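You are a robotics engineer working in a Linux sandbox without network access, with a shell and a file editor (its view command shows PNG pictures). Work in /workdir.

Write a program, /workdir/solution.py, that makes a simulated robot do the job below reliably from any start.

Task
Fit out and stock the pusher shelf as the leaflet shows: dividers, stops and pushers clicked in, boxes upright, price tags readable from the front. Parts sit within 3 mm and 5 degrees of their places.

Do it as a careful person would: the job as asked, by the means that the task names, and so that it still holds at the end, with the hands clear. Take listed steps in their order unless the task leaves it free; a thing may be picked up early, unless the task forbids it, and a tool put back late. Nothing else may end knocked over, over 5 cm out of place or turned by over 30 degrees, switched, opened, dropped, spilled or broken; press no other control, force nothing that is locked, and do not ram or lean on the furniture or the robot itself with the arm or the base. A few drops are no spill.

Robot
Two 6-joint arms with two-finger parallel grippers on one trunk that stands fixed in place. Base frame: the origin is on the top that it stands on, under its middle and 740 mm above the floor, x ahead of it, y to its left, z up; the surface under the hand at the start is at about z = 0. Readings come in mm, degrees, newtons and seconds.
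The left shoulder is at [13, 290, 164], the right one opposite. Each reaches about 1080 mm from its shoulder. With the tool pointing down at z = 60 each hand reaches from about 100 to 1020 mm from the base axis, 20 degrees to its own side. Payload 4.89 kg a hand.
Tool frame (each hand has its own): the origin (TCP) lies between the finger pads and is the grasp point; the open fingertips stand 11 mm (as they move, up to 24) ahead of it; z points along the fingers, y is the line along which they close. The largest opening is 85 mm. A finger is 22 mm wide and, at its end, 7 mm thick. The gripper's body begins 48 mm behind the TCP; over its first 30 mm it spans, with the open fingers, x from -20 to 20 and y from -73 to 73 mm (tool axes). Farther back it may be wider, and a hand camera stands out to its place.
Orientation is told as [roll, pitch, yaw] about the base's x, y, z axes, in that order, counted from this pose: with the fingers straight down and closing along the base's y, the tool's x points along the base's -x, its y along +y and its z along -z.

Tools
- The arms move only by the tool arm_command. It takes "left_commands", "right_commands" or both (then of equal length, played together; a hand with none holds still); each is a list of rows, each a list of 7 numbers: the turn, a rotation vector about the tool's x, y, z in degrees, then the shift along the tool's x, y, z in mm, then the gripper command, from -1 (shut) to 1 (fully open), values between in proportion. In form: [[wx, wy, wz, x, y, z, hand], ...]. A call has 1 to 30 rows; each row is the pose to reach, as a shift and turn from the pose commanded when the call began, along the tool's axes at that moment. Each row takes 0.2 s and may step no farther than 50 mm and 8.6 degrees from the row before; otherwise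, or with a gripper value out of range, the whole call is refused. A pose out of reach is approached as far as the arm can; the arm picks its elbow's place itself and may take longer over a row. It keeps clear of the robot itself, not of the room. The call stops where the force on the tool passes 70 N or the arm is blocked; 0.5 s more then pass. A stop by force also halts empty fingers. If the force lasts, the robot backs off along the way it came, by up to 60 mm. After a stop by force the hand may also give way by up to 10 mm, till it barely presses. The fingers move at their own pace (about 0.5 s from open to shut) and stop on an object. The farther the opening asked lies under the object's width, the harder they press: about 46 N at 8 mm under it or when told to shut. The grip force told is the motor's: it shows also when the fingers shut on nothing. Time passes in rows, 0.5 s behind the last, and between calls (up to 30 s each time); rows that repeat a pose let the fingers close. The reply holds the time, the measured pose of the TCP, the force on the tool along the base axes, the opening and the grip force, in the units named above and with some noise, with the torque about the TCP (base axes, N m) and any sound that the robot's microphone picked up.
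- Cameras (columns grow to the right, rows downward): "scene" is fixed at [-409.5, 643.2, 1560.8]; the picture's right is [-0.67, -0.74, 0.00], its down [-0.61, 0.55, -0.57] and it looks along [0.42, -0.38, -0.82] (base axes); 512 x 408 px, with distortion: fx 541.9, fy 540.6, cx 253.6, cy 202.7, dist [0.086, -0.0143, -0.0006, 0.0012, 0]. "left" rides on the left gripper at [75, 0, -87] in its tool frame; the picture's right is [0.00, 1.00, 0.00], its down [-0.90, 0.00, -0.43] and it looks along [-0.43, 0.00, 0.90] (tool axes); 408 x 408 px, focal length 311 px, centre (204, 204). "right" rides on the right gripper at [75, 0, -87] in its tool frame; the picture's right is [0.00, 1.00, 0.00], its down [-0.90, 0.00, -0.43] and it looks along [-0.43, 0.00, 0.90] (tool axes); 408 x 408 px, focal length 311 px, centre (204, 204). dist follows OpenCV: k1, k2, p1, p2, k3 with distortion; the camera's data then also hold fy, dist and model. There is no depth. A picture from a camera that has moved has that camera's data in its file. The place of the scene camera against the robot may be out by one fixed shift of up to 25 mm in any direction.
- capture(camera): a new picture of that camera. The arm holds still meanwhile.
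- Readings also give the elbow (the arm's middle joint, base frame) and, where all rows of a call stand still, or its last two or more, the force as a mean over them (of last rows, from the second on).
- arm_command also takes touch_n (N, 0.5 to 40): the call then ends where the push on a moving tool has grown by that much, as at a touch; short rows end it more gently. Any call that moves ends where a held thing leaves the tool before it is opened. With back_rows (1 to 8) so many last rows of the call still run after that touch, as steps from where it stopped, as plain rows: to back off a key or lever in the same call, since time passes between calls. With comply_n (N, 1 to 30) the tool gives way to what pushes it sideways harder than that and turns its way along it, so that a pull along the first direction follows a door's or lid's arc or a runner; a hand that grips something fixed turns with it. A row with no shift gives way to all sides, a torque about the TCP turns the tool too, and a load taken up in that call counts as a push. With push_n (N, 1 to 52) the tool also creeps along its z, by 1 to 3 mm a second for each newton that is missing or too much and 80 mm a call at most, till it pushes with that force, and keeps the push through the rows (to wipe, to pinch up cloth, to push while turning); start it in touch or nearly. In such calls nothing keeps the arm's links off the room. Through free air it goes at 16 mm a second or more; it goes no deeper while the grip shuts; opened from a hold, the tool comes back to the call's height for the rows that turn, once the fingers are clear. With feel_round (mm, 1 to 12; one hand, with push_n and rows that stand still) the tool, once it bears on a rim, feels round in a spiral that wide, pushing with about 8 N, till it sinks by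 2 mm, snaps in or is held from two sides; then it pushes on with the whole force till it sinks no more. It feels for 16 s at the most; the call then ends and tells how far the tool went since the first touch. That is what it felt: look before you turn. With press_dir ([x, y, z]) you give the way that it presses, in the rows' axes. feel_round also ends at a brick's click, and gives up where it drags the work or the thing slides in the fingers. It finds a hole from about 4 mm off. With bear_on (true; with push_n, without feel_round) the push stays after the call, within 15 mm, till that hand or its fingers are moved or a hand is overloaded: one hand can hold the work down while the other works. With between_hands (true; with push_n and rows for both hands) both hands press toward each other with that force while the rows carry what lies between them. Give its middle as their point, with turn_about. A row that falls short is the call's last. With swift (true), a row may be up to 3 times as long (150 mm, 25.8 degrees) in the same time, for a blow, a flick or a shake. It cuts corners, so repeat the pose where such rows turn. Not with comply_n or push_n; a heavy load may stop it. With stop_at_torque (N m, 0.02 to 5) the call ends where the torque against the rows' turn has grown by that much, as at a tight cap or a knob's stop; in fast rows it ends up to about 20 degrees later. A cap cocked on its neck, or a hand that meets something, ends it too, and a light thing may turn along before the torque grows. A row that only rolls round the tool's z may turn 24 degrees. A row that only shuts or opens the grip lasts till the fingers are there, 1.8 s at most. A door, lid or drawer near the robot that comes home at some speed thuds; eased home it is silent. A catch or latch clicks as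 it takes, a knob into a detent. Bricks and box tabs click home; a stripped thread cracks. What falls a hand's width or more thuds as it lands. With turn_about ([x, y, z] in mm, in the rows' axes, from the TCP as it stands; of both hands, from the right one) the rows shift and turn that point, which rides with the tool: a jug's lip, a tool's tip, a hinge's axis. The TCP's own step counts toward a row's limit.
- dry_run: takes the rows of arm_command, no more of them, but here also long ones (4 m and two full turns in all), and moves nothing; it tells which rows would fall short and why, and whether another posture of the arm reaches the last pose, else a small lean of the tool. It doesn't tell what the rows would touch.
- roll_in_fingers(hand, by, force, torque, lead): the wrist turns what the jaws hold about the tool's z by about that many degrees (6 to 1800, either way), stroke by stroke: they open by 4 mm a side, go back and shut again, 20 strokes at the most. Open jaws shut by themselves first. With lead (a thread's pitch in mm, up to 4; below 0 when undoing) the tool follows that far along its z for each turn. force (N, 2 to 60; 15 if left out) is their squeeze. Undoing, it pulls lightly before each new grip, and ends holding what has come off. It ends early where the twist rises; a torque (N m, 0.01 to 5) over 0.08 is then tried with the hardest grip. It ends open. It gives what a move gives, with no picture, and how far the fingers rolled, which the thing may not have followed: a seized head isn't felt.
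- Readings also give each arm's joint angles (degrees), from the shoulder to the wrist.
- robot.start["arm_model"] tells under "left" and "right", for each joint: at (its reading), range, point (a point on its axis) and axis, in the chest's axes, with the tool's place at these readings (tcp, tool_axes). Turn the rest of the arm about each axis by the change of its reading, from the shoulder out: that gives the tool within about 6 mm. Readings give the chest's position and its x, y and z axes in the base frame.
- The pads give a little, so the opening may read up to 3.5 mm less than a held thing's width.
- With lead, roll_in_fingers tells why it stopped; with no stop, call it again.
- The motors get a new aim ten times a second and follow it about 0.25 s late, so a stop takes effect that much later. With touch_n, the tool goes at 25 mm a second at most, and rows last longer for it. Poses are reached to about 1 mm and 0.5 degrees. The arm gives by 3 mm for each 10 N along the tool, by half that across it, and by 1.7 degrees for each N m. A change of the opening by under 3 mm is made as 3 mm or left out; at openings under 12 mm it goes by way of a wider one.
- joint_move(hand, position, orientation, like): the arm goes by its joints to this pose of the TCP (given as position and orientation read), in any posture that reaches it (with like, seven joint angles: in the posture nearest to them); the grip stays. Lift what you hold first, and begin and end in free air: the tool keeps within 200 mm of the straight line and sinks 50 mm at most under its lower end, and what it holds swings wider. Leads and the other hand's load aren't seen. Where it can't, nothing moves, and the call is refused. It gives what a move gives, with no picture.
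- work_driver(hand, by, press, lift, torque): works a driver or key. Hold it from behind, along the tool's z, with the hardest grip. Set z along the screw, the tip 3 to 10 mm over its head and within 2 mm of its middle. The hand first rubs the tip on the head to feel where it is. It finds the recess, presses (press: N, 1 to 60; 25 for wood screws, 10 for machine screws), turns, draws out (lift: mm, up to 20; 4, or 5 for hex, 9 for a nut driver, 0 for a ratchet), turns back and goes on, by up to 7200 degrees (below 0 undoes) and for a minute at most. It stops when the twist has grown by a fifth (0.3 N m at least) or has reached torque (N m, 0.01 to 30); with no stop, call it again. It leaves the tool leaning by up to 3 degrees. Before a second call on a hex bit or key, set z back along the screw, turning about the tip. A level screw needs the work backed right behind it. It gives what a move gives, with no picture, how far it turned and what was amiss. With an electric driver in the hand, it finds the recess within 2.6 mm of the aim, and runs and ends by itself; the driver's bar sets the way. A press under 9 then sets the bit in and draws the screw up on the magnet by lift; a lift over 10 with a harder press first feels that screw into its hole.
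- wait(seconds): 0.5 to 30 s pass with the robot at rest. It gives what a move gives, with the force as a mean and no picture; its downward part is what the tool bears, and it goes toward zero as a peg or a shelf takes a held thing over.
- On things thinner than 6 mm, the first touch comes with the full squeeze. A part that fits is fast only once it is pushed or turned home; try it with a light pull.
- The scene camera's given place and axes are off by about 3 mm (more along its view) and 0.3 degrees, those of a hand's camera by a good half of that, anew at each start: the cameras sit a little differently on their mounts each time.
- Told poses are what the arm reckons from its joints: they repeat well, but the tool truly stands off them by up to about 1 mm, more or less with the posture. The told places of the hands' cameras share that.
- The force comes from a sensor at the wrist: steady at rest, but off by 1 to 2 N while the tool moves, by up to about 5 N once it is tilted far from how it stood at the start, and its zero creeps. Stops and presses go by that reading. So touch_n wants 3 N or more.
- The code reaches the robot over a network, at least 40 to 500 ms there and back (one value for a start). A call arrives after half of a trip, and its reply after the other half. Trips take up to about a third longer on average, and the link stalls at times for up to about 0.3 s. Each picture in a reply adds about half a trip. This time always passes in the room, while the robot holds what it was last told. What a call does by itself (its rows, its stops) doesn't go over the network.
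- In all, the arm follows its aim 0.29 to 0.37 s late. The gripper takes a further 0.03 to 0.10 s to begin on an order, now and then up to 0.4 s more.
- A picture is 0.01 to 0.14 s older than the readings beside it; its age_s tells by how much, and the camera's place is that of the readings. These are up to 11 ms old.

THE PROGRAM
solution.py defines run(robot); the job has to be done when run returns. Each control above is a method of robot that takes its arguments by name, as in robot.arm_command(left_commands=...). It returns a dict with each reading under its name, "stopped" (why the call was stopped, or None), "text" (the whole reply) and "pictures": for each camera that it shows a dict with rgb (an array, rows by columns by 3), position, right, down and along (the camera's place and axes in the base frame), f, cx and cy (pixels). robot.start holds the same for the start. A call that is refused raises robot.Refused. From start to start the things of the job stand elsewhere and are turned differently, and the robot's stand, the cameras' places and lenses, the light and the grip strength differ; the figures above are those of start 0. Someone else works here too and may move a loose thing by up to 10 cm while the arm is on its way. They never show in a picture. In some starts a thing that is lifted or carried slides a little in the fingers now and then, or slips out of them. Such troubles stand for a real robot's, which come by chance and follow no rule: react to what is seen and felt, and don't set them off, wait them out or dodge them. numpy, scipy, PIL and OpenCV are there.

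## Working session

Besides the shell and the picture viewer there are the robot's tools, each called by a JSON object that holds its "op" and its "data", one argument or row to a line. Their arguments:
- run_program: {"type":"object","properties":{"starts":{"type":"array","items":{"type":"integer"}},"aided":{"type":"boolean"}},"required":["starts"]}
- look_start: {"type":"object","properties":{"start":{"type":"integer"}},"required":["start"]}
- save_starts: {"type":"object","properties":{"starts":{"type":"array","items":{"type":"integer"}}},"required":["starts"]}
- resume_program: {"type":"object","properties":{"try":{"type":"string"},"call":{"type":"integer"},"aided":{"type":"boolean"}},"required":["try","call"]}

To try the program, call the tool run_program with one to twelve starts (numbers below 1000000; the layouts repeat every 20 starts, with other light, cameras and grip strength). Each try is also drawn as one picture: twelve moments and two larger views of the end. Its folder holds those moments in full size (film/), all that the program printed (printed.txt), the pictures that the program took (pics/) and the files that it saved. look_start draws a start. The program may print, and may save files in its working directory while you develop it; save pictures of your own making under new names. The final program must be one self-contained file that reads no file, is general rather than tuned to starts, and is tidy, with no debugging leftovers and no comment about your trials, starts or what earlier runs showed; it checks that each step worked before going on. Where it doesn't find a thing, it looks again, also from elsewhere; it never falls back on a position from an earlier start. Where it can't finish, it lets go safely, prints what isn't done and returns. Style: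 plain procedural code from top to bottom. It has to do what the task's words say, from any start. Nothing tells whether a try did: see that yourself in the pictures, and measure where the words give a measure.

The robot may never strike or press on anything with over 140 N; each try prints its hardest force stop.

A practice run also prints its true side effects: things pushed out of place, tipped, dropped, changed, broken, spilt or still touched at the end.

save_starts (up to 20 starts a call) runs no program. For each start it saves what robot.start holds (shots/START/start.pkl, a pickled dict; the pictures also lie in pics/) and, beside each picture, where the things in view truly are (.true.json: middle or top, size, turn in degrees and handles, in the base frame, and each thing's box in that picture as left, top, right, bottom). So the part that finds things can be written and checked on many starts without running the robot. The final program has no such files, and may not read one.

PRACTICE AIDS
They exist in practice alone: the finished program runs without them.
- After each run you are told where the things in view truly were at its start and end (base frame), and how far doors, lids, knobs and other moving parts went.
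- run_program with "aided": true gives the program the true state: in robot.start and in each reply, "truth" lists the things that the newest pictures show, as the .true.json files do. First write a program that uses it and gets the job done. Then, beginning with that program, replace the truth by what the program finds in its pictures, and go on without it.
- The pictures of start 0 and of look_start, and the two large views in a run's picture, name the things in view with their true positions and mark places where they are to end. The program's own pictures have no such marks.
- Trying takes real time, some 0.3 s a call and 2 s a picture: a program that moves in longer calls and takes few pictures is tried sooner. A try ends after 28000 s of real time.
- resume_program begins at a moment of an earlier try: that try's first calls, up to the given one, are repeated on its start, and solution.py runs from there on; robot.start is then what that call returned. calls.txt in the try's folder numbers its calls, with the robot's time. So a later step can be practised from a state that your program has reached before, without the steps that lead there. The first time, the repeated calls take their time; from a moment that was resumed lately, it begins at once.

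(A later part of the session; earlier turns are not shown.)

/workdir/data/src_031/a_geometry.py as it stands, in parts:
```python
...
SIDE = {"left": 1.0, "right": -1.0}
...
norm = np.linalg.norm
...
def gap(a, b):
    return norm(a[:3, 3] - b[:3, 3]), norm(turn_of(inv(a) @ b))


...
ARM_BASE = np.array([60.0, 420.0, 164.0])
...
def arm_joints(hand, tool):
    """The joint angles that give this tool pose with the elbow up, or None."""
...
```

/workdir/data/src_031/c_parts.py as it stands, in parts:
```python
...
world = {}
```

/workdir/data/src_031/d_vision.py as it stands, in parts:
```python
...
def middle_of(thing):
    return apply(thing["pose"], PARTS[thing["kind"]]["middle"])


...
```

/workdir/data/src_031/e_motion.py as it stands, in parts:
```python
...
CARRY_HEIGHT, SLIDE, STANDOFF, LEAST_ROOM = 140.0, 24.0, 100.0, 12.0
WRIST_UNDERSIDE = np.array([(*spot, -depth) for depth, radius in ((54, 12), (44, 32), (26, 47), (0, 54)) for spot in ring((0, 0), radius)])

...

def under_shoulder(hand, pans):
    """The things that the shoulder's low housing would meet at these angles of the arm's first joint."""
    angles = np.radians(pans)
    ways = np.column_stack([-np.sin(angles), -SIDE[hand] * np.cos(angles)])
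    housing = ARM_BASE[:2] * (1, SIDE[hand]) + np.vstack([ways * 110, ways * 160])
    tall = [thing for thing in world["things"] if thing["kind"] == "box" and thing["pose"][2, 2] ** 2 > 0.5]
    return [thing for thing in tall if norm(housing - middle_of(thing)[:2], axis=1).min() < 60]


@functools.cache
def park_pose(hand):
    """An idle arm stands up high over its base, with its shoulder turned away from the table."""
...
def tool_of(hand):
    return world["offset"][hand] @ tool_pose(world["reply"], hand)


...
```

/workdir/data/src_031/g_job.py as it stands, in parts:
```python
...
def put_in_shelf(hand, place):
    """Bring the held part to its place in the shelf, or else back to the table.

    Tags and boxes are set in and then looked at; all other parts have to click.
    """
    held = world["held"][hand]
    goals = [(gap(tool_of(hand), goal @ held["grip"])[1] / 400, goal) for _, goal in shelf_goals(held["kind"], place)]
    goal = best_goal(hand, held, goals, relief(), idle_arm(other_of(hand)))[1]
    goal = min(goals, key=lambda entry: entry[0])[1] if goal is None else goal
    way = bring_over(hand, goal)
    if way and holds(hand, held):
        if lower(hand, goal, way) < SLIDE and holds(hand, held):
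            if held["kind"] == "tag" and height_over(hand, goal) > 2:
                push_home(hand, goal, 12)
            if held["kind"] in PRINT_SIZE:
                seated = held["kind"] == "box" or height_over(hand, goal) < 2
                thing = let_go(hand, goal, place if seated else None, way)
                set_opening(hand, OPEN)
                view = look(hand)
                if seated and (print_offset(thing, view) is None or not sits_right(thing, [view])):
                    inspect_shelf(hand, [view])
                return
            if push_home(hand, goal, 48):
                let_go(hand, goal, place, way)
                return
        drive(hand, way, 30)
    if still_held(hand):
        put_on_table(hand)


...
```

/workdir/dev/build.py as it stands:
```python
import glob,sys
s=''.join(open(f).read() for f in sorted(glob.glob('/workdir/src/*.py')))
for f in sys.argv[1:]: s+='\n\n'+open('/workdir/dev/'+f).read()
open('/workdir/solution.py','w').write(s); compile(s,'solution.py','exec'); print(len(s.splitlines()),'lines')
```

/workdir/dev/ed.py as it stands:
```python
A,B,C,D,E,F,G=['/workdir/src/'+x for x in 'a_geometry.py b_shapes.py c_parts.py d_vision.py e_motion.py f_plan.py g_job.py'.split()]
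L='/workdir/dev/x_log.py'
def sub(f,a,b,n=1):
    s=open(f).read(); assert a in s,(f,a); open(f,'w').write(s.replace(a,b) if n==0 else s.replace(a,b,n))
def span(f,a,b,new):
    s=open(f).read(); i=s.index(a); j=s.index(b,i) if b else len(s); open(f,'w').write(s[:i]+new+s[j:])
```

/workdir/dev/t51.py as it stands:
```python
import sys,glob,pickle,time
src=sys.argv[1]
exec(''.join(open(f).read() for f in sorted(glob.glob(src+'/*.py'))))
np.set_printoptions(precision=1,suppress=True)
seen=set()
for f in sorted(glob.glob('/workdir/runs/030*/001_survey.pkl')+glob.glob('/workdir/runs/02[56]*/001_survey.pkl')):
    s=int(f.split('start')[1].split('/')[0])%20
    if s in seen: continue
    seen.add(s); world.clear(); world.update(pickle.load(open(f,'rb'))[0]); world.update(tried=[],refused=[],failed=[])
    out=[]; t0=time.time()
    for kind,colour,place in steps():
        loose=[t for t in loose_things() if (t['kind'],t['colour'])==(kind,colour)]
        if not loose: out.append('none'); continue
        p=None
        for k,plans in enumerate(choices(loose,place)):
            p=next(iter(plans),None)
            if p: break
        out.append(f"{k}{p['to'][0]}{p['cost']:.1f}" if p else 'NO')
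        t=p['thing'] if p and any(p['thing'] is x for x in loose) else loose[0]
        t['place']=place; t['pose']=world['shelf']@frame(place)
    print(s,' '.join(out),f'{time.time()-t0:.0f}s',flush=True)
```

View /workdir/view/a.png

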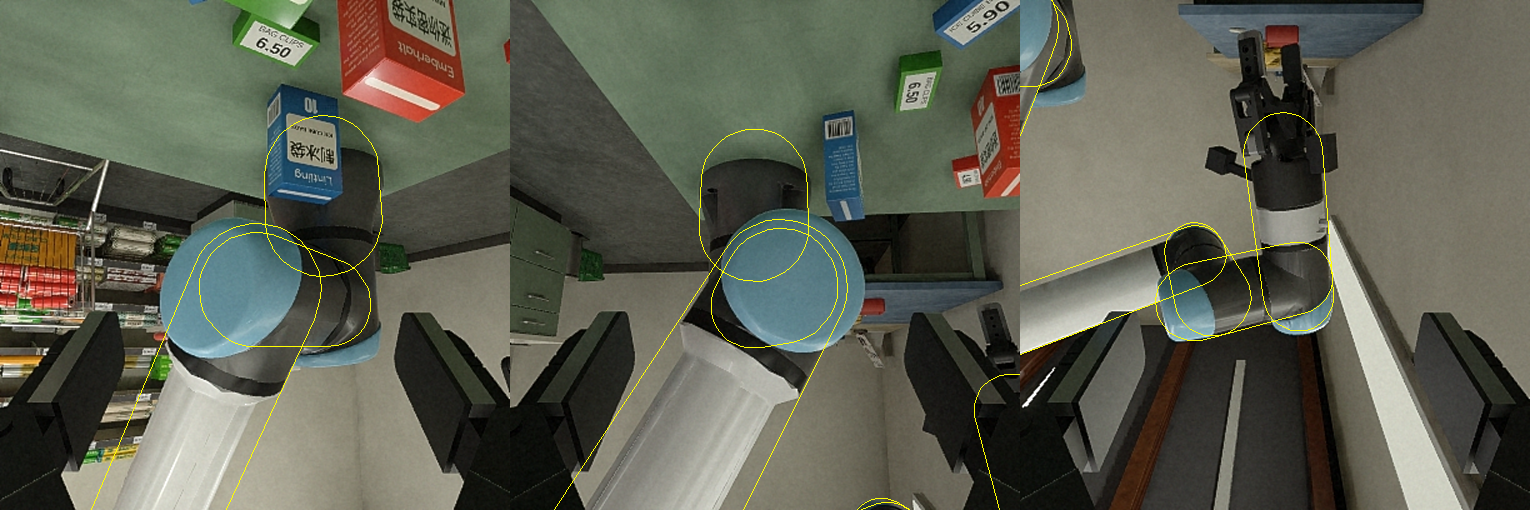

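```bash
cd /workdir && export OMP_NUM_THREADS=1 OPENBLAS_NUM_THREADS=1 && cat > /tmp/e.py <<'E'
exec(open('/workdir/dev/ed.py').read())
sub(E,'((54, 12), (44, 32), (26, 47), (0, 54))','((60, 13), (49, 35), (29, 52), (0, 60))')
sub(E,'axis=1).min() < 60]','axis=1).min() < 78]')
sub(E,'''def under_shoulder(hand, pans):''','''def joint_travel(hand, start, end):
    """How far the joint that has the longest way turns between two tool poses."""
    first, last = arm_joints(hand, start), arm_joints(hand, end)
    return 360 if first is None or last is None else abs(last - first).max()


def under_shoulder(hand, pans):''')
sub(G,'(gap(tool_of(hand), goal @ held["grip"])[1] / 400, goal)','(joint_travel(hand, tool_of(hand), goal @ held["grip"]) / 400, goal)')
E
python3 /tmp/e.py && sed -i "s/    if s in seen: continue/    if s in seen or s%2!=int(sys.argv[2]): continue/" dev/t51.py && (python3 dev/t51.py src 0 > /tmp/n0.txt & python3 dev/t51.py src 1 > /tmp/n1.txt; wait); cat /tmp/n0.txt /tmp/n1.txt | sed 's/ [0-9]*s$//' | sort -n > /tmp/n.txt; sed 's/ [0-9]*s$//' /tmp/old.txt | sort -n | diff - /tmp/n.txt; wc -l /tmp/n.txt
```

```text
3c3
< 2 2s0.8 2s0.8 2s0.9 2s1.4 2s1.9 2s2.6 2s3.4 2s1.1 2s1.1 2s13.2 2s0.7 2s0.7 2s0.7 2s1.4 2s1.5 2s5.8 2s2.1 2s2.1 2s4.3
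---
> 2 2s0.8 2s0.8 2s0.9 2s1.4 2s3.9 2s2.6 2s3.4 2s1.1 2s1.1 2s13.2 2s0.7 2s0.7 2s0.7 2s1.4 2s1.5 2s5.8 2s2.1 2s2.1 2s4.3
20 /tmp/n.txt
```

```bash
cd /workdir && export OMP_NUM_THREADS=1 OPENBLAS_NUM_THREADS=1 && cat > /tmp/e.py <<'E'
exec(open('/workdir/dev/ed.py').read())
span(E,'def under_shoulder(hand, pans):','@functools.cache\ndef park_pose','''def under_shoulder(hand, pans):
    """The things that the shoulder's low housing would come too near, and nearer than it is, at these angles of the first joint."""
    angles = np.radians([world["reply"][hand + "_joint angles"][0], *pans])
    ways = np.column_stack([-np.sin(angles), -SIDE[hand] * np.cos(angles)])
    housing = ARM_BASE[:2] * (1, SIDE[hand]) + np.array([ways * 110, ways * 160])
    tall = [thing for thing in world["things"] if thing["kind"] == "box" and thing["pose"][2, 2] ** 2 > 0.5]
    distances = [norm(housing - middle_of(thing)[:2], axis=2).min(0) for thing in tall]
    return [thing for thing, (now, *then) in zip(tall, distances) if min(then) < min(78, now - 3)]


''')
E
python3 /tmp/e.py && grep -n -A14 "^def under_shoulder" src/e_motion.py && python3 dev/t53.py 2>&1 | head -3 && cp -r src data/src_034 && python3 dev/build.py x_log.py
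```

```text
63:def under_shoulder(hand, pans):
64-    """The things that the shoulder's low housing would come too near, and nearer than it is, at these angles of the first joint."""
65-    angles = np.radians([world["reply"][hand + "_joint angles"][0], *pans])
66-    ways = np.column_stack([-np.sin(angles), -SIDE[hand] * np.cos(angles)])
67-    housing = ARM_BASE[:2] * (1, SIDE[hand]) + np.array([ways * 110, ways * 160])
68-    tall = [thing for thing in world["things"] if thing["kind"] == "box" and thing["pose"][2, 2] ** 2 > 0.5]
69-    distances = [norm(housing - middle_of(thing)[:2], axis=2).min(0) for thing in tall]
70-    return [thing for thing, (now, *then) in zip(tall, distances) if min(then) < min(78, now - 3)]
71-
72-
73-@functools.cache
74-def park_pose(hand):
75-    """An idle arm stands up high over its base, with its shoulder turned away from the table."""
76-    return arm_chain(hand, (45, -25, 55, 30, 90, 0))[-1]
77-
[-18.5 -23.3 143.5 114.   95.3 -43.3] hand to base/shoulder/upper [167, 132, 129] links [[229, 163, 131], [247, 152, 114], [203, 164, 156]] room -1
   nearest things to shoulder housing [(26, 'blue box'), (124, 'green tag')]
[-18.7 -24.8 142.9 112.3  95.1 -43.1] hand to base/shoulder/upper [171, 132, 127] links [[234, 168, 134], [252, 157, 117], [206, 163, 156]] room -1
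1989 lines
```

{"op": "run_program", "data": {
  "starts": [102,107,85,86,93,88]
}}

```text
start 102: the program ran to its end; ended at 864 s after 534 calls; force stops 0; side effects: none; picture: runs/034_start102/film.png
truly, at the start (base frame, mm): mini zip bag box middle [296.0, -250.0, 45.0], turned -84.0 degrees; mini zip bag box middle [476.0, -129.0, 45.0], turned -72.0 degrees; red price tag middle [324.0, -392.0, 8.0], turned -66.0 degrees; ice cube bag box middle [166.0, -296.0, 45.0], turned -78.0 degrees; ice cube bag box middle [480.0, -256.0, 45.0], turned -119.0 degrees; blue price tag middle [245.0, -154.0, 8.0], turned 52.0 degrees; bag clip box middle [308.0, -146.0, 45.0], turned -84.0 degrees; bag clip box middle [402.0, -150.0, 45.0], turned -140.0 degrees; green price tag middle [221.0, -226.0, 8.0], turned -84.0 degrees; shelf divider middle [130.0, 252.0, 27.0], turned -13.0 degrees; shelf divider middle [276.0, 295.0, 27.0], turned 10.0 degrees; shelf divider middle [337.0, 319.0, 27.0], turned -9.0 degrees; shelf divider middle [404.0, 277.0, 27.0], turned 7.0 degrees; front stop middle [153.0, 511.0, 18.0], turned 2.0 degrees; lane pusher middle [211.0, 435.0, 33.0], turned -105.0 degrees; front stop middle [330.0, 503.0, 18.0], turned 1.0 degrees
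truly, at the end (base frame, mm): mini zip bag box middle [297.0, 123.0, 73.0], turned -90.0 degrees; mini zip bag box middle [329.0, 124.0, 73.0], turned -90.0 degrees; red price tag middle [233.0, 124.0, 30.0], turned -90.0 degrees; ice cube bag box middle [329.0, 53.0, 73.0], turned 90.0 degrees; ice cube bag box middle [296.0, 52.0, 73.0], turned -90.0 degrees; blue price tag middle [232.0, 52.0, 30.0], turned -90.0 degrees; bag clip box middle [297.0, -21.0, 73.0], turned -90.0 degrees; bag clip box middle [329.0, -20.0, 73.0], turned -90.0 degrees; green price tag middle [232.0, -20.0, 30.0], turned -90.0 degrees; shelf divider middle [349.0, 160.0, 49.0], turned 90.0 degrees; shelf divider middle [349.0, 88.0, 49.0], turned -90.0 degrees; shelf divider middle [349.0, -56.0, 49.0], turned -90.0 degrees; shelf divider middle [349.0, 16.0, 49.0], turned -90.0 degrees; front stop middle [277.0, -20.0, 40.0], turned -90.0 degrees; lane pusher middle [370.0, -20.0, 55.0], turned -90.0 degrees; front stop middle [277.0, 124.0, 40.0], turned -90.0 degrees

start 107: the program ran to its end; ended at 1088 s after 551 calls; force stops 0; side effects: none; picture: runs/034_start107/film.png
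truly, at the start (base frame, mm): mini zip bag box middle [291.0, -384.0, 45.0], turned -76.0 degrees; mini zip bag box middle [464.0, -379.0, 45.0], turned -82.0 degrees; red price tag middle [182.0, -494.0, 8.0], turned -100.0 degrees; ice cube bag box middle [321.0, -545.0, 45.0], turned -88.0 degrees; ice cube bag box middle [440.0, -462.0, 45.0], turned -2.0 degrees; bag clip box middle [278.0, -304.0, 45.0], turned -84.0 degrees; bag clip box middle [400.0, -303.0, 45.0], turned -64.0 degrees; green price tag middle [238.0, -430.0, 8.0], turned -95.0 degrees; shelf divider middle [126.0, 34.0, 27.0], turned 12.0 degrees; shelf divider middle [228.0, 154.0, 27.0], turned 35.0 degrees; shelf divider middle [332.0, 139.0, 5.0], turned -174.0 degrees; shelf divider middle [389.0, 160.0, 27.0], turned 2.0 degrees; front stop middle [202.0, 310.0, 6.0], turned 6.0 degrees; lane pusher middle [135.0, 266.0, 33.0], turned -89.0 degrees; front stop middle [292.0, 389.0, 18.0], turned 2.0 degrees; lane pusher middle [307.0, 279.0, 33.0], turned -101.0 degrees
truly, at the end (base frame, mm): mini zip bag box middle [328.0, -26.0, 73.0], turned 90.0 degrees; mini zip bag box middle [296.0, -26.0, 73.0], turned -90.0 degrees; red price tag middle [232.0, -26.0, 30.0], turned -90.0 degrees; ice cube bag box middle [328.0, -98.0, 73.0], turned -90.0 degrees; ice cube bag box middle [296.0, -98.0, 73.0], turned 90.0 degrees; blue price tag middle [233.0, -98.0, 30.0], turned -90.0 degrees; bag clip box middle [297.0, -170.0, 73.0], turned -90.0 degrees; bag clip box middle [330.0, -169.0, 73.0], turned -90.0 degrees; green price tag middle [232.0, -170.0, 30.0], turned -90.0 degrees; shelf divider middle [349.0, -62.0, 49.0], turned -90.0 degrees; shelf divider middle [349.0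, -206.0, 49.0], turned -90.0 degrees; shelf divider middle [349.0, 10.0, 49.0], turned 90.0 degrees; shelf divider middle [349.0, -134.0, 49.0], turned -90.0 degrees; front stop middle [277.0, -170.0, 40.0], turned 90.0 degrees; front stop middle [277.0, -26.0, 40.0], turned -90.0 degrees; lane pusher middle [370.0, -26.0, 55.0], turned -90.0 degrees

start 85: the program ran to its end; ended at 1552 s after 915 calls; force stops 0; side effects: none; picture: runs/034_start85/film.png
truly, at the start (base frame, mm): mini zip bag box middle [325.0, -287.0, 45.0], turned -92.0 degrees; mini zip bag box middle [408.0, -279.0, 45.0], turned -75.0 degrees; ice cube bag box middle [286.0, -432.0, 45.0], turned 24.0 degrees; ice cube bag box middle [437.0, -411.0, 45.0], turned -88.0 degrees; blue price tag middle [193.0, -168.0, 8.0], turned -99.0 degrees; bag clip box middle [300.0, -209.0, 45.0], turned -63.0 degrees; bag clip box middle [367.0, -196.0, 45.0], turned -98.0 degrees; green price tag middle [90.0, -235.0, 8.0], turned -110.0 degrees; shelf divider middle [135.0, 203.0, 27.0], turned -6.0 degrees; shelf divider middle [221.0, 199.0, 27.0], turned -29.0 degrees; shelf divider middle [330.0, 261.0, 27.0], turned -8.0 degrees; shelf divider middle [403.0, 251.0, 27.0], turned 12.0 degrees; front stop middle [220.0, 448.0, 6.0], turned -172.0 degrees; lane pusher middle [223.0, 355.0, 18.0], turned -165.0 degrees; front stop middle [376.0, 383.0, 18.0], turned -24.0 degrees; lane pusher middle [316.0, 383.0, 33.0], turned -93.0 degrees
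truly, at the end (base frame, mm): mini zip bag box middle [296.0, 75.0, 73.0], turned -90.0 degrees; mini zip bag box middle [330.0, 75.0, 73.0], turned -90.0 degrees; red price tag middle [232.0, 74.0, 30.0], turned -90.0 degrees; ice cube bag box middle [296.0, 3.0, 73.0], turned 90.0 degrees; ice cube bag box middle [328.0, 3.0, 73.0], turned 90.0 degrees; blue price tag middle [232.0, 2.0, 30.0], turned -90.0 degrees; bag clip box middle [329.0, -70.0, 73.0], turned -90.0 degrees; bag clip box middle [295.0, -70.0, 73.0], turned -90.0 degrees; green price tag middle [232.0, -69.0, 30.0], turned -90.0 degrees; shelf divider middle [349.0, 110.0, 49.0], turned 90.0 degrees; shelf divider middle [349.0, -106.0, 49.0], turned -90.0 degrees; shelf divider middle [349.0, 38.0, 49.0], turned -90.0 degrees; shelf divider middle [349.0, -34.0, 49.0], turned -90.0 degrees; front stop middle [277.0, -70.0, 40.0], turned -90.0 degrees; lane pusher middle [370.0, -70.0, 55.0], turned -90.0 degrees; front stop middle [277.0, 74.0, 40.0], turned -90.0 degrees
The black pusher slipped out of the left hand.
The black pusher slipped out of the left hand.

start 86: the program ran to its end; ended at 1097 s after 550 calls; force stops 0; side effects: none; picture: runs/034_start86/film.png
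truly, at the start (base frame, mm): mini zip bag box middle [157.0, -153.0, 45.0], turned 142.0 degrees; mini zip bag box middle [423.0, -266.0, 45.0], turned -87.0 degrees; red price tag middle [158.0, -343.0, 8.0], turned -171.0 degrees; ice cube bag box middle [306.0, -352.0, 45.0], turned -100.0 degrees; ice cube bag box middle [311.0, -234.0, 45.0], turned -77.0 degrees; blue price tag middle [142.0, -25.0, 8.0], turned -59.0 degrees; bag clip box middle [296.0, -135.0, 45.0], turned -87.0 degrees; bag clip box middle [410.0, -137.0, 45.0], turned -87.0 degrees; green price tag middle [157.0, -251.0, 8.0], turned -74.0 degrees; shelf divider middle [110.0, 207.0, 27.0], turned -37.0 degrees; shelf divider middle [268.0, 318.0, 27.0], turned 12.0 degrees; shelf divider middle [332.0, 302.0, 27.0], turned 2.0 degrees; shelf divider middle [426.0, 297.0, 27.0], turned 29.0 degrees; front stop middle [328.0, 544.0, 18.0], turned -12.0 degrees; front stop middle [207.0, 515.0, 18.0], turned 3.0 degrees; lane pusher middle [298.0, 446.0, 33.0], turned -100.0 degrees
truly, at the end (base frame, mm): mini zip bag box middle [297.0, 125.0, 73.0], turned 90.0 degrees; mini zip bag box middle [330.0, 124.0, 73.0], turned -90.0 degrees; red price tag middle [233.0, 123.0, 30.0], turned -90.0 degrees; ice cube bag box middle [329.0, 53.0, 73.0], turned -90.0 degrees; ice cube bag box middle [297.0, 52.0, 73.0], turned -90.0 degrees; blue price tag middle [232.0, 52.0, 30.0], turned -90.0 degrees; bag clip box middle [297.0, -20.0, 73.0], turned -90.0 degrees; bag clip box middle [330.0, -20.0, 73.0], turned -90.0 degrees; green price tag middle [233.0, -20.0, 30.0], turned -90.0 degrees; shelf divider middle [349.0, 160.0, 49.0], turned -90.0 degrees; shelf divider middle [349.0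, 88.0, 49.0], turned -90.0 degrees; shelf divider middle [349.0, 16.0, 49.0], turned -90.0 degrees; shelf divider middle [349.0, -56.0, 49.0], turned -90.0 degrees; front stop middle [277.0, 52.0, 40.0], turned -90.0 degrees; lane pusher middle [370.0, -20.0, 55.0], turned -90.0 degrees; front stop middle [277.0, -20.0, 40.0], turned -90.0 degrees
The orange stop slipped out of the left hand.

start 93: the program ran to its end; ended at 963 s after 559 calls; force stops 0; side effects: none; picture: runs/034_start93/film.png
truly, at the start (base frame, mm): mini zip bag box middle [395.0, -250.0, 45.0], turned -78.0 degrees; ice cube bag box middle [298.0, -291.0, 45.0], turned -104.0 degrees; ice cube bag box middle [362.0, -371.0, 45.0], turned 53.0 degrees; bag clip box middle [307.0, -199.0, 45.0], turned -99.0 degrees; bag clip box middle [391.0, -141.0, 45.0], turned -89.0 degrees; green price tag middle [249.0, -150.0, 8.0], turned -110.0 degrees; shelf divider middle [222.0, 269.0, 27.0], turned -36.0 degrees; shelf divider middle [324.0, 301.0, 27.0], turned -4.0 degrees; shelf divider middle [416.0, 280.0, 27.0], turned -3.0 degrees; front stop middle [176.0, 523.0, 18.0], turned 13.0 degrees; lane pusher middle [234.0, 428.0, 18.0], turned -171.0 degrees; front stop middle [318.0, 541.0, 6.0], turned -16.0 degrees; lane pusher middle [299.0, 437.0, 33.0], turned -90.0 degrees; front stop middle [517.0, 378.0, 18.0], turned -24.0 degrees; lane pusher middle [416.0, 438.0, 18.0], turned 93.0 degrees; leaflet middle [601.0, 113.0, 133.0], turned -93.0 degrees
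truly, at the end (base frame, mm): mini zip bag box middle [296.0, 124.0, 73.0], turned -90.0 degrees; mini zip bag box middle [330.0, 124.0, 73.0], turned -90.0 degrees; red price tag middle [232.0, 123.0, 30.0], turned -90.0 degrees; ice cube bag box middle [296.0, 52.0, 73.0], turned -90.0 degrees; ice cube bag box middle [329.0, 51.0, 73.0], turned 90.0 degrees; blue price tag middle [232.0, 53.0, 30.0], turned -90.0 degrees; bag clip box middle [330.0, -20.0, 73.0], turned -90.0 degrees; bag clip box middle [296.0, -21.0, 73.0], turned -90.0 degrees; green price tag middle [232.0, -20.0, 30.0], turned -90.0 degrees; shelf divider middle [349.0, 88.0, 49.0], turned -90.0 degrees; shelf divider middle [349.0, 160.0, 49.0], turned -90.0 degrees; shelf divider middle [349.0, -56.0, 49.0], turned -90.0 degrees; shelf divider middle [349.0, 16.0, 49.0], turned -90.0 degrees; front stop middle [277.0, 52.0, 40.0], turned -90.0 degrees; lane pusher middle [370.0, -20.0, 55.0], turned -91.0 degrees; front stop middle [277.0, -20.0, 40.0], turned 90.0 degrees

start 88: the program ran to its end; ended at 1024 s after 584 calls; force stops 0; side effects: none; picture: runs/034_start88/film.png
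truly, at the start (base frame, mm): mini zip bag box middle [306.0, -396.0, 45.0], turned 42.0 degrees; mini zip bag box middle [380.0, -385.0, 45.0], turned -97.0 degrees; red price tag middle [159.0, -349.0, 8.0], turned -112.0 degrees; ice cube bag box middle [309.0, -502.0, 45.0], turned 6.0 degrees; ice cube bag box middle [394.0, -528.0, 45.0], turned -76.0 degrees; blue price tag middle [258.0, -290.0, 8.0], turned -84.0 degrees; bag clip box middle [321.0, -319.0, 45.0], turned -102.0 degrees; bag clip box middle [394.0, -296.0, 45.0], turned -78.0 degrees; green price tag middle [186.0, -429.0, 8.0], turned -74.0 degrees; shelf divider middle [140.0, 146.0, 5.0], turned -149.0 degrees; shelf divider middle [241.0, 168.0, 27.0], turned -6.0 degrees; shelf divider middle [303.0, 169.0, 27.0], turned 6.0 degrees; shelf divider middle [494.0, 113.0, 27.0], turned -39.0 degrees; front stop middle [157.0, 277.0, 6.0], turned -127.0 degrees; lane pusher middle [229.0, 287.0, 33.0], turned -90.0 degrees; front stop middle [306.0, 367.0, 18.0], turned -18.0 degrees
truly, at the end (base frame, mm): mini zip bag box middle [297.0, -27.0, 73.0], turned 90.0 degrees; mini zip bag box middle [330.0, -27.0, 73.0], turned -90.0 degrees; red price tag middle [232.0, -25.0, 30.0], turned -90.0 degrees; ice cube bag box middle [329.0, -99.0, 73.0], turned 90.0 degrees; ice cube bag box middle [296.0, -98.0, 73.0], turned -90.0 degrees; blue price tag middle [232.0, -98.0, 30.0], turned -90.0 degrees; bag clip box middle [297.0, -170.0, 73.0], turned -90.0 degrees; bag clip box middle [329.0, -171.0, 73.0], turned 90.0 degrees; green price tag middle [232.0, -170.0, 30.0], turned -90.0 degrees; shelf divider middle [349.0, 10.0, 49.0], turned 90.0 degrees; shelf divider middle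 [349.0, -206.0, 49.0], turned -90.0 degrees; shelf divider middle [349.0, -134.0, 49.0], turned -90.0 degrees; shelf divider middle [349.0, -62.0, 49.0], turned -90.0 degrees; front stop middle [277.0, -170.0, 40.0], turned 90.0 degrees; lane pusher middle [370.0, -170.0, 55.0], turned -90.0 degrees; front stop middle [277.0, -98.0, 40.0], turned -90.0 degrees
```

```bash
cd /workdir; cat > dev/sum.sh <<'E'
#!/bin/bash
for d in /workdir/runs/$1*; do echo $(basename $d) clicks $(grep -c "click True" $d/log.txt) snaps $(grep -c "heard snap" $d/log.txt) "|" $(grep "heard\|stopped" $d/log.txt | grep -v "snap\|it sank" | sed 's/stopped: stopped in row [0-9]* ([a-z]* hand)://; s/; the commanded.*//' | sort | uniq -c | tr '\n' ';'); grep "TEXT" $d/log.txt | cut -c1-220 | head -${2:-8}; done
E
chmod +x dev/sum.sh; dev/sum.sh 034
```

```text
034_start102 clicks 10 snaps 10 |
034_start107 clicks 10 snaps 10 |
034_start85 clicks 10 snaps 10 | 2 the held thing left the tool; 2 heard thud;
034_start86 clicks 10 snaps 10 | 1 the held thing left the tool; 1 heard thud;
034_start88 clicks 10 snaps 10 |
034_start93 clicks 10 snaps 10 |
```

```bash
cd /workdir && ls && ls runs 2>/dev/null | tail -20; wc -l src/*.py; diff -r src data/src_034 && echo same
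```

```text
data
dev
montage.py
pics
runs
shots
solution.py
src
start0
view
030_start72
030_start73
031_start74
031_start76
031_start77
031_start78
031_start79
031_start80
031_start81
031_start82
031_start87
031_start95
032_start82
033_start82
034_start102
034_start107
034_start85
034_start86
034_start88
034_start93
  112 src/a_geometry.py
  115 src/b_shapes.py
   64 src/c_parts.py
  562 src/d_vision.py
  275 src/e_motion.py
  280 src/f_plan.py
  497 src/g_job.py
 1905 total
same
```

{"op": "run_program", "data": {
  "starts": [89,90,96,98,99,115]
}}

```text
start 89: the program ran to its end; ended at 965 s after 529 calls; force stops 0; side effects: none; picture: runs/035_start89/film.png
truly, at the start (base frame, mm): mini zip bag box middle [426.0, -131.0, 45.0], turned -100.0 degrees; mini zip bag box middle [465.0, -254.0, 45.0], turned -100.0 degrees; ice cube bag box middle [375.0, -257.0, 45.0], turned -107.0 degrees; ice cube bag box middle [451.0, -356.0, 45.0], turned -63.0 degrees; blue price tag middle [146.0, -106.0, 8.0], turned -72.0 degrees; bag clip box middle [277.0, -149.0, 45.0], turned -98.0 degrees; bag clip box middle [494.0, -127.0, 45.0], turned -120.0 degrees; green price tag middle [130.0, -265.0, 8.0], turned -149.0 degrees; shelf divider middle [101.0, 248.0, 27.0], turned 1.0 degrees; shelf divider middle [248.0, 310.0, 27.0], turned 16.0 degrees; shelf divider middle [328.0, 312.0, 27.0], turned -11.0 degrees; shelf divider middle [480.0, 204.0, 27.0], turned 2.0 degrees; front stop middle [226.0, 539.0, 6.0], turned -148.0 degrees; lane pusher middle [204.0, 361.0, 33.0], turned -177.0 degrees; front stop middle [251.0, 446.0, 18.0], turned -14.0 degrees; lane pusher middle [315.0, 445.0, 33.0], turned -85.0 degrees
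truly, at the end (base frame, mm): mini zip bag box middle [329.0, 123.0, 73.0], turned -90.0 degrees; mini zip bag box middle [298.0, 124.0, 73.0], turned -90.0 degrees; red price tag middle [233.0, 124.0, 30.0], turned -90.0 degrees; ice cube bag box middle [297.0, 52.0, 73.0], turned -90.0 degrees; ice cube bag box middle [329.0, 51.0, 73.0], turned -90.0 degrees; blue price tag middle [233.0, 52.0, 30.0], turned -90.0 degrees; bag clip box middle [297.0, -20.0, 73.0], turned -90.0 degrees; bag clip box middle [330.0, -20.0, 73.0], turned -90.0 degrees; green price tag middle [232.0, -20.0, 30.0], turned -90.0 degrees; shelf divider middle [349.0, 88.0, 49.0], turned -90.0 degrees; shelf divider middle [349.0, 160.0, 49.0], turned -90.0 degrees; shelf divider middle [349.0, -56.0, 49.0], turned -90.0 degrees; shelf divider middle [349.0, 16.0, 49.0], turned -90.0 degrees; front stop middle [277.0, -20.0, 40.0], turned 90.0 degrees; lane pusher middle [370.0, -20.0, 55.0], turned -90.0 degrees; front stop middle [277.0, 52.0, 40.0], turned -90.0 degrees

start 90: the program ran to its end; ended at 912 s after 537 calls; force stops 0; side effects: none; picture: runs/035_start90/film.png
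truly, at the start (base frame, mm): mini zip bag box middle [304.0, -326.0, 45.0], turned -94.0 degrees; mini zip bag box middle [490.0, -287.0, 45.0], turned -116.0 degrees; ice cube bag box middle [418.0, -342.0, 45.0], turned -95.0 degrees; ice cube bag box middle [414.0, -418.0, 45.0], turned -68.0 degrees; blue price tag middle [154.0, -226.0, 8.0], turned -76.0 degrees; bag clip box middle [276.0, -239.0, 45.0], turned -93.0 degrees; bag clip box middle [374.0, -259.0, 45.0], turned 31.0 degrees; shelf divider middle [143.0, 90.0, 27.0], turned 1.0 degrees; shelf divider middle [217.0, 209.0, 27.0], turned -18.0 degrees; shelf divider middle [302.0, 205.0, 27.0], turned -4.0 degrees; shelf divider middle [417.0, 178.0, 27.0], turned -15.0 degrees; front stop middle [321.0, 462.0, 6.0], turned 155.0 degrees; lane pusher middle [123.0, 313.0, 33.0], turned -58.0 degrees; front stop middle [361.0, 333.0, 18.0], turned -9.0 degrees; lane pusher middle [280.0, 342.0, 33.0], turned -80.0 degrees; front stop middle [285.0, 407.0, 18.0], turned -3.0 degrees
truly, at the end (base frame, mm): mini zip bag box middle [296.0, 23.0, 73.0], turned -90.0 degrees; mini zip bag box middle [329.0, 24.0, 73.0], turned -90.0 degrees; red price tag middle [232.0, 25.0, 30.0], turned -90.0 degrees; ice cube bag box middle [330.0, -47.0, 73.0], turned -90.0 degrees; ice cube bag box middle [296.0, -48.0, 73.0], turned -90.0 degrees; blue price tag middle [232.0, -48.0, 30.0], turned -90.0 degrees; bag clip box middle [329.0, -120.0, 73.0], turned -90.0 degrees; bag clip box middle [295.0, -120.0, 73.0], turned 90.0 degrees; green price tag middle [232.0, -120.0, 30.0], turned -90.0 degrees; shelf divider middle [349.0, 60.0, 49.0], turned 90.0 degrees; shelf divider middle [349.0, -12.0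, 49.0], turned -90.0 degrees; shelf divider middle [349.0, -84.0, 49.0], turned -90.0 degrees; shelf divider middle [349.0, -156.0, 49.0], turned -90.0 degrees; front stop middle [277.0, -120.0, 40.0], turned -90.0 degrees; lane pusher middle [370.0, -120.0, 55.0], turned -90.0 degrees; front stop middle [277.0, 24.0, 40.0], turned -90.0 degrees

start 96: the program ran to its end; ended at 1232 s after 719 calls; force stops 0; side effects: none; picture: runs/035_start96/film.png
truly, at the start (base frame, mm): mini zip bag box middle [311.0, -246.0, 45.0], turned 175.0 degrees; mini zip bag box middle [455.0, -157.0, 45.0], turned -121.0 degrees; ice cube bag box middle [309.0, -324.0, 45.0], turned -113.0 degrees; ice cube bag box middle [457.0, -333.0, 45.0], turned -92.0 degrees; blue price tag middle [207.0, -154.0, 8.0], turned -111.0 degrees; bag clip box middle [308.0, -181.0, 45.0], turned -97.0 degrees; bag clip box middle [389.0, -123.0, 45.0], turned -105.0 degrees; green price tag middle [231.0, -293.0, 8.0], turned -77.0 degrees; shelf divider middle [204.0, 225.0, 27.0], turned -25.0 degrees; shelf divider middle [271.0, 288.0, 27.0], turned 0.0 degrees; shelf divider middle [330.0, 304.0, 27.0], turned 5.0 degrees; shelf divider middle [383.0, 280.0, 27.0], turned 9.0 degrees; front stop middle [139.0, 510.0, 18.0], turned -5.0 degrees; lane pusher middle [209.0, 379.0, 18.0], turned -7.0 degrees; front stop middle [234.0, 465.0, 6.0], turned 123.0 degrees; lane pusher middle [304.0, 429.0, 33.0], turned -89.0 degrees
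truly, at the end (base frame, mm): mini zip bag box middle [329.0, 124.0, 73.0], turned -90.0 degrees; mini zip bag box middle [295.0, 124.0, 73.0], turned -90.0 degrees; red price tag middle [231.0, 124.0, 30.0], turned -90.0 degrees; ice cube bag box middle [328.0, 52.0, 73.0], turned -90.0 degrees; ice cube bag box middle [296.0, 52.0, 73.0], turned -90.0 degrees; blue price tag middle [232.0, 53.0, 30.0], turned -90.0 degrees; bag clip box middle [296.0, -21.0, 73.0], turned -90.0 degrees; bag clip box middle [329.0, -20.0, 73.0], turned -90.0 degrees; green price tag middle [231.0, -19.0, 30.0], turned -90.0 degrees; shelf divider middle [349.0, 88.0, 49.0], turned -90.0 degrees; shelf divider middle [349.0, 160.0, 49.0], turned -90.0 degrees; shelf divider middle [349.0, 16.0, 49.0], turned -90.0 degrees; shelf divider middle [349.0, -56.0, 49.0], turned -90.0 degrees; front stop middle [277.0, 52.0, 40.0], turned -90.0 degrees; lane pusher middle [370.0, 52.0, 55.0], turned -90.0 degrees; front stop middle [277.0, -20.0, 40.0], turned 90.0 degrees

start 98: the program ran to its end; ended at 972 s after 550 calls; force stops 0; side effects: none; picture: runs/035_start98/film.png
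truly, at the start (base frame, mm): mini zip bag box middle [302.0, -334.0, 45.0], turned -89.0 degrees; mini zip bag box middle [433.0, -345.0, 45.0], turned -69.0 degrees; red price tag middle [240.0, -436.0, 8.0], turned -12.0 degrees; ice cube bag box middle [316.0, -416.0, 45.0], turned -115.0 degrees; ice cube bag box middle [439.0, -428.0, 45.0], turned -112.0 degrees; blue price tag middle [112.0, -155.0, 8.0], turned -36.0 degrees; bag clip box middle [301.0, -231.0, 45.0], turned -54.0 degrees; bag clip box middle [370.0, -254.0, 45.0], turned -91.0 degrees; green price tag middle [214.0, -344.0, 8.0], turned -126.0 degrees; shelf divider middle [129.0, 163.0, 27.0], turned -17.0 degrees; shelf divider middle [247.0, 183.0, 27.0], turned 12.0 degrees; shelf divider middle [325.0, 215.0, 27.0], turned -5.0 degrees; shelf divider middle [383.0, 216.0, 27.0], turned -12.0 degrees; front stop middle [237.0, 469.0, 6.0], turned -134.0 degrees; lane pusher middle [176.0, 317.0, 18.0], turned 17.0 degrees; front stop middle [442.0, 345.0, 6.0], turned 78.0 degrees
truly, at the end (base frame, mm): mini zip bag box middle [295.0, 24.0, 73.0], turned -90.0 degrees; mini zip bag box middle [329.0, 25.0, 73.0], turned -90.0 degrees; red price tag middle [232.0, 24.0, 30.0], turned -90.0 degrees; ice cube bag box middle [296.0, -47.0, 73.0], turned -90.0 degrees; ice cube bag box middle [330.0, -48.0, 73.0], turned -90.0 degrees; blue price tag middle [232.0, -48.0, 30.0], turned -90.0 degrees; bag clip box middle [296.0, -120.0, 73.0], turned -90.0 degrees; bag clip box middle [328.0, -120.0, 73.0], turned -90.0 degrees; green price tag middle [233.0, -120.0, 30.0], turned -90.0 degrees; shelf divider middle [349.0, -84.0, 49.0], turned -90.0 degrees; shelf divider middle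 [349.0, -156.0, 49.0], turned -90.0 degrees; shelf divider middle [349.0, 60.0, 49.0], turned -90.0 degrees; shelf divider middle [349.0, -12.0, 49.0], turned -90.0 degrees; front stop middle [277.0, -120.0, 40.0], turned -90.0 degrees; lane pusher middle [370.0, -120.0, 55.0], turned -90.0 degrees; front stop middle [277.0, -48.0, 40.0], turned -90.0 degrees

start 99: the program ran to its end; ended at 1094 s after 619 calls; force stops 0; side effects: none; picture: runs/035_start99/film.png
truly, at the start (base frame, mm): mini zip bag box middle [287.0, -332.0, 45.0], turned -75.0 degrees; mini zip bag box middle [403.0, -348.0, 45.0], turned -97.0 degrees; red price tag middle [347.0, -345.0, 8.0], turned -89.0 degrees; ice cube bag box middle [283.0, -456.0, 45.0], turned -55.0 degrees; ice cube bag box middle [421.0, -450.0, 45.0], turned 65.0 degrees; blue price tag middle [111.0, -163.0, 8.0], turned -84.0 degrees; bag clip box middle [312.0, -244.0, 45.0], turned -69.0 degrees; bag clip box middle [411.0, -260.0, 45.0], turned -82.0 degrees; shelf divider middle [123.0, 89.0, 27.0], turned -9.0 degrees; shelf divider middle [240.0, 200.0, 5.0], turned 6.0 degrees; shelf divider middle [334.0, 213.0, 5.0], turned 13.0 degrees; shelf divider middle [456.0, 203.0, 27.0], turned -13.0 degrees; front stop middle [202.0, 377.0, 18.0], turned 3.0 degrees; lane pusher middle [92.0, 298.0, 33.0], turned -99.0 degrees; front stop middle [387.0, 438.0, 18.0], turned 2.0 degrees; lane pusher middle [268.0, 345.0, 33.0], turned -75.0 degrees
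truly, at the end (base frame, mm): mini zip bag box middle [296.0, 25.0, 73.0], turned -90.0 degrees; mini zip bag box middle [328.0, 25.0, 73.0], turned 90.0 degrees; red price tag middle [232.0, 24.0, 30.0], turned -90.0 degrees; ice cube bag box middle [296.0, -48.0, 73.0], turned -90.0 degrees; ice cube bag box middle [329.0, -47.0, 73.0], turned 90.0 degrees; blue price tag middle [232.0, -48.0, 30.0], turned -90.0 degrees; bag clip box middle [296.0, -119.0, 73.0], turned -90.0 degrees; bag clip box middle [329.0, -119.0, 73.0], turned -90.0 degrees; green price tag middle [233.0, -120.0, 30.0], turned -90.0 degrees; shelf divider middle [349.0, -84.0, 49.0], turned -90.0 degrees; shelf divider middle [349.0, 60.0, 49.0], turned 90.0 degrees; shelf divider middle [349.0, -12.0, 49.0], turned 90.0 degrees; shelf divider middle [349.0, -156.0, 49.0], turned -90.0 degrees; front stop middle [277.0, -120.0, 40.0], turned -90.0 degrees; lane pusher middle [370.0, -120.0, 55.0], turned -90.0 degrees; front stop middle [277.0, 24.0, 40.0], turned -90.0 degrees
The white divider slipped out of the left hand.

start 115: the program ran to its end; ended at 1178 s after 653 calls; force stops 0; side effects: none; picture: runs/035_start115/film.png
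truly, at the start (base frame, mm): mini zip bag box middle [301.0, -349.0, 45.0], turned -99.0 degrees; mini zip bag box middle [451.0, -301.0, 45.0], turned -69.0 degrees; red price tag middle [185.0, -425.0, 8.0], turned 86.0 degrees; ice cube bag box middle [429.0, -468.0, 45.0], turned -75.0 degrees; ice cube bag box middle [394.0, -387.0, 45.0], turned -93.0 degrees; blue price tag middle [167.0, -226.0, 8.0], turned -74.0 degrees; bag clip box middle [286.0, -253.0, 45.0], turned -114.0 degrees; bag clip box middle [375.0, -231.0, 45.0], turned -37.0 degrees; shelf divider middle [168.0, 172.0, 27.0], turned -20.0 degrees; shelf divider middle [255.0, 205.0, 27.0], turned 7.0 degrees; shelf divider middle [311.0, 199.0, 27.0], turned 7.0 degrees; shelf divider middle [390.0, 223.0, 5.0], turned -19.0 degrees; front stop middle [270.0, 451.0, 18.0], turned 29.0 degrees; lane pusher middle [140.0, 307.0, 33.0], turned -97.0 degrees; front stop middle [310.0, 406.0, 18.0], turned 8.0 degrees; lane pusher middle [253.0, 330.0, 33.0], turned -60.0 degrees
truly, at the end (base frame, mm): mini zip bag box middle [295.0, 24.0, 73.0], turned -90.0 degrees; mini zip bag box middle [330.0, 25.0, 73.0], turned -90.0 degrees; red price tag middle [233.0, 24.0, 30.0], turned -90.0 degrees; ice cube bag box middle [329.0, -47.0, 73.0], turned -90.0 degrees; ice cube bag box middle [297.0, -47.0, 73.0], turned -90.0 degrees; blue price tag middle [232.0, -47.0, 30.0], turned -90.0 degrees; bag clip box middle [296.0, -119.0, 73.0], turned -90.0 degrees; bag clip box middle [329.0, -118.0, 73.0], turned 90.0 degrees; green price tag middle [233.0, -120.0, 30.0], turned -90.0 degrees; shelf divider middle [349.0, -156.0, 49.0], turned -90.0 degrees; shelf divider middle [349.0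, -12.0, 49.0], turned -90.0 degrees; shelf divider middle [349.0, -84.0, 49.0], turned -90.0 degrees; shelf divider middle [349.0, 60.0, 49.0], turned 90.0 degrees; front stop middle [277.0, -120.0, 40.0], turned -90.0 degrees; lane pusher middle [370.0, -48.0, 55.0], turned -90.0 degrees; front stop middle [277.0, 24.0, 40.0], turned -90.0 degrees
The orange stop slipped out of the left hand.
```

```bash
cd /workdir && bash dev/sum.sh 035 2>&1 | tail -60; for d in runs/035_*; do echo "== $d"; cat $d/printed.txt | tail -5; done
```

```text
035_start115 clicks 10 snaps 10 | 1 the held thing left the tool;
035_start89 clicks 10 snaps 10 |
035_start90 clicks 10 snaps 10 |
035_start96 clicks 10 snaps 10 |
035_start98 clicks 10 snaps 10 |
035_start99 clicks 10 snaps 10 | 1 the held thing left the tool; 1 heard thud;
== runs/035_start115
The orange stop slipped out of the left hand.
== runs/035_start89
== runs/035_start90
== runs/035_start96
== runs/035_start98
== runs/035_start99
The white divider slipped out of the left hand.
```

View /workdir/runs/035_start96/film.png

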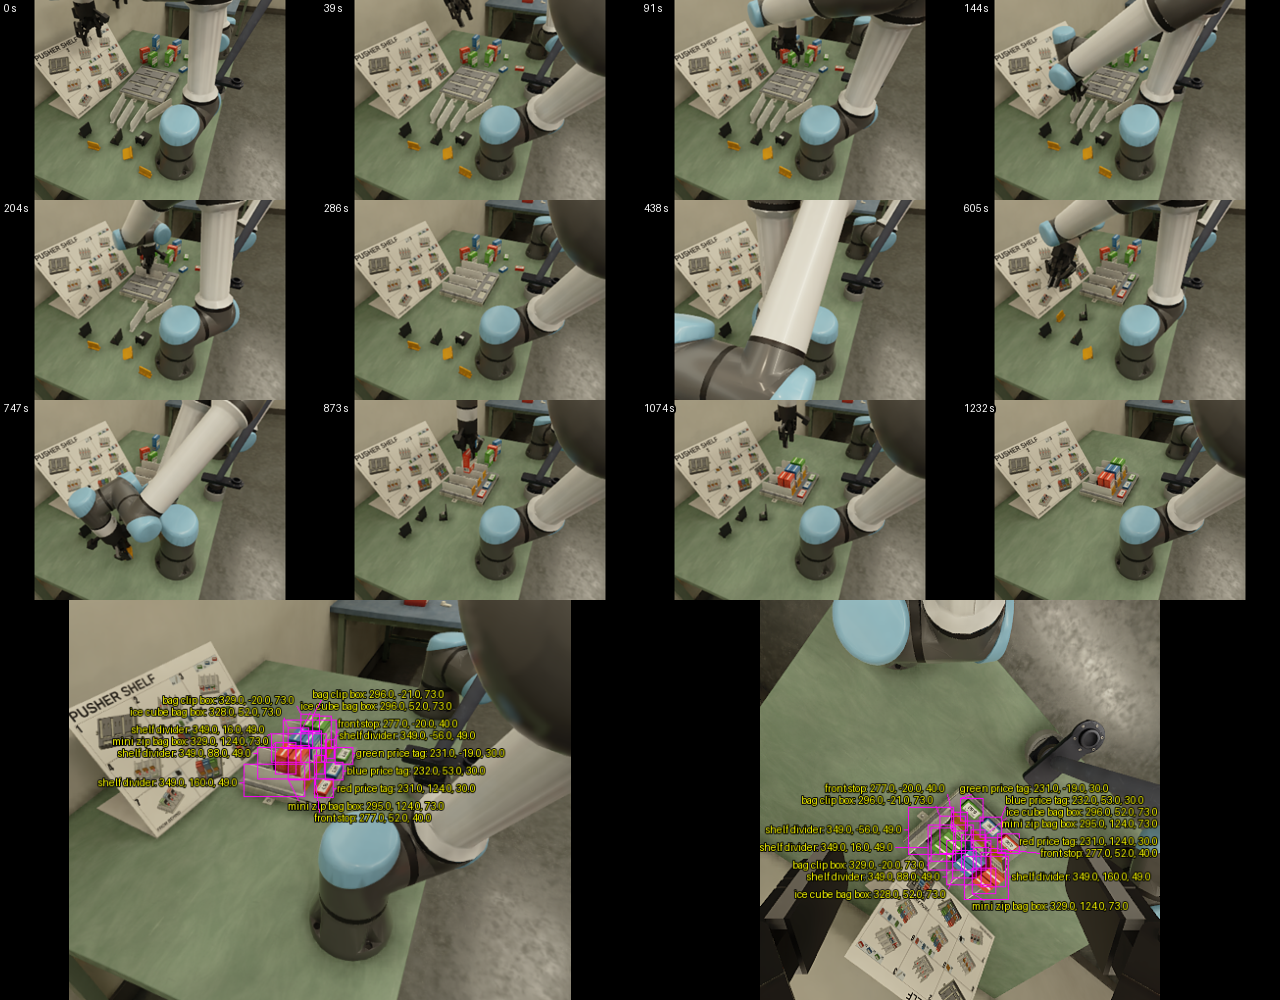

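```bash
cd /workdir && python3 dev/build.py && wc -l solution.py && grep -n "open(\|log\b\|pickle\|truth\|import " solution.py | head -20; python3 -c "import ast;ast.parse(open('solution.py').read());print('ok')"; md5sum solution.py; cp solution.py data/solution_final_a.py
```

```text
1905 lines
1905 solution.py
1:import contextlib
2:import functools
3:import heapq
4:import itertools
6:import cv2
7:import numpy as np
8:from scipy.ndimage import map_coordinates
9:from scipy.optimize import least_squares
10:from scipy.spatial import ConvexHull, cKDTree
11:from scipy.spatial.transform import Rotation
391:    logs = np.log(np.vstack(pixels)[::7] + 8.0)
407:    red, green, blue = (np.log(rgb) - table).transpose(2, 0, 1)
ok
2a58ae1ce049baad90747591559b1163  solution.py
```

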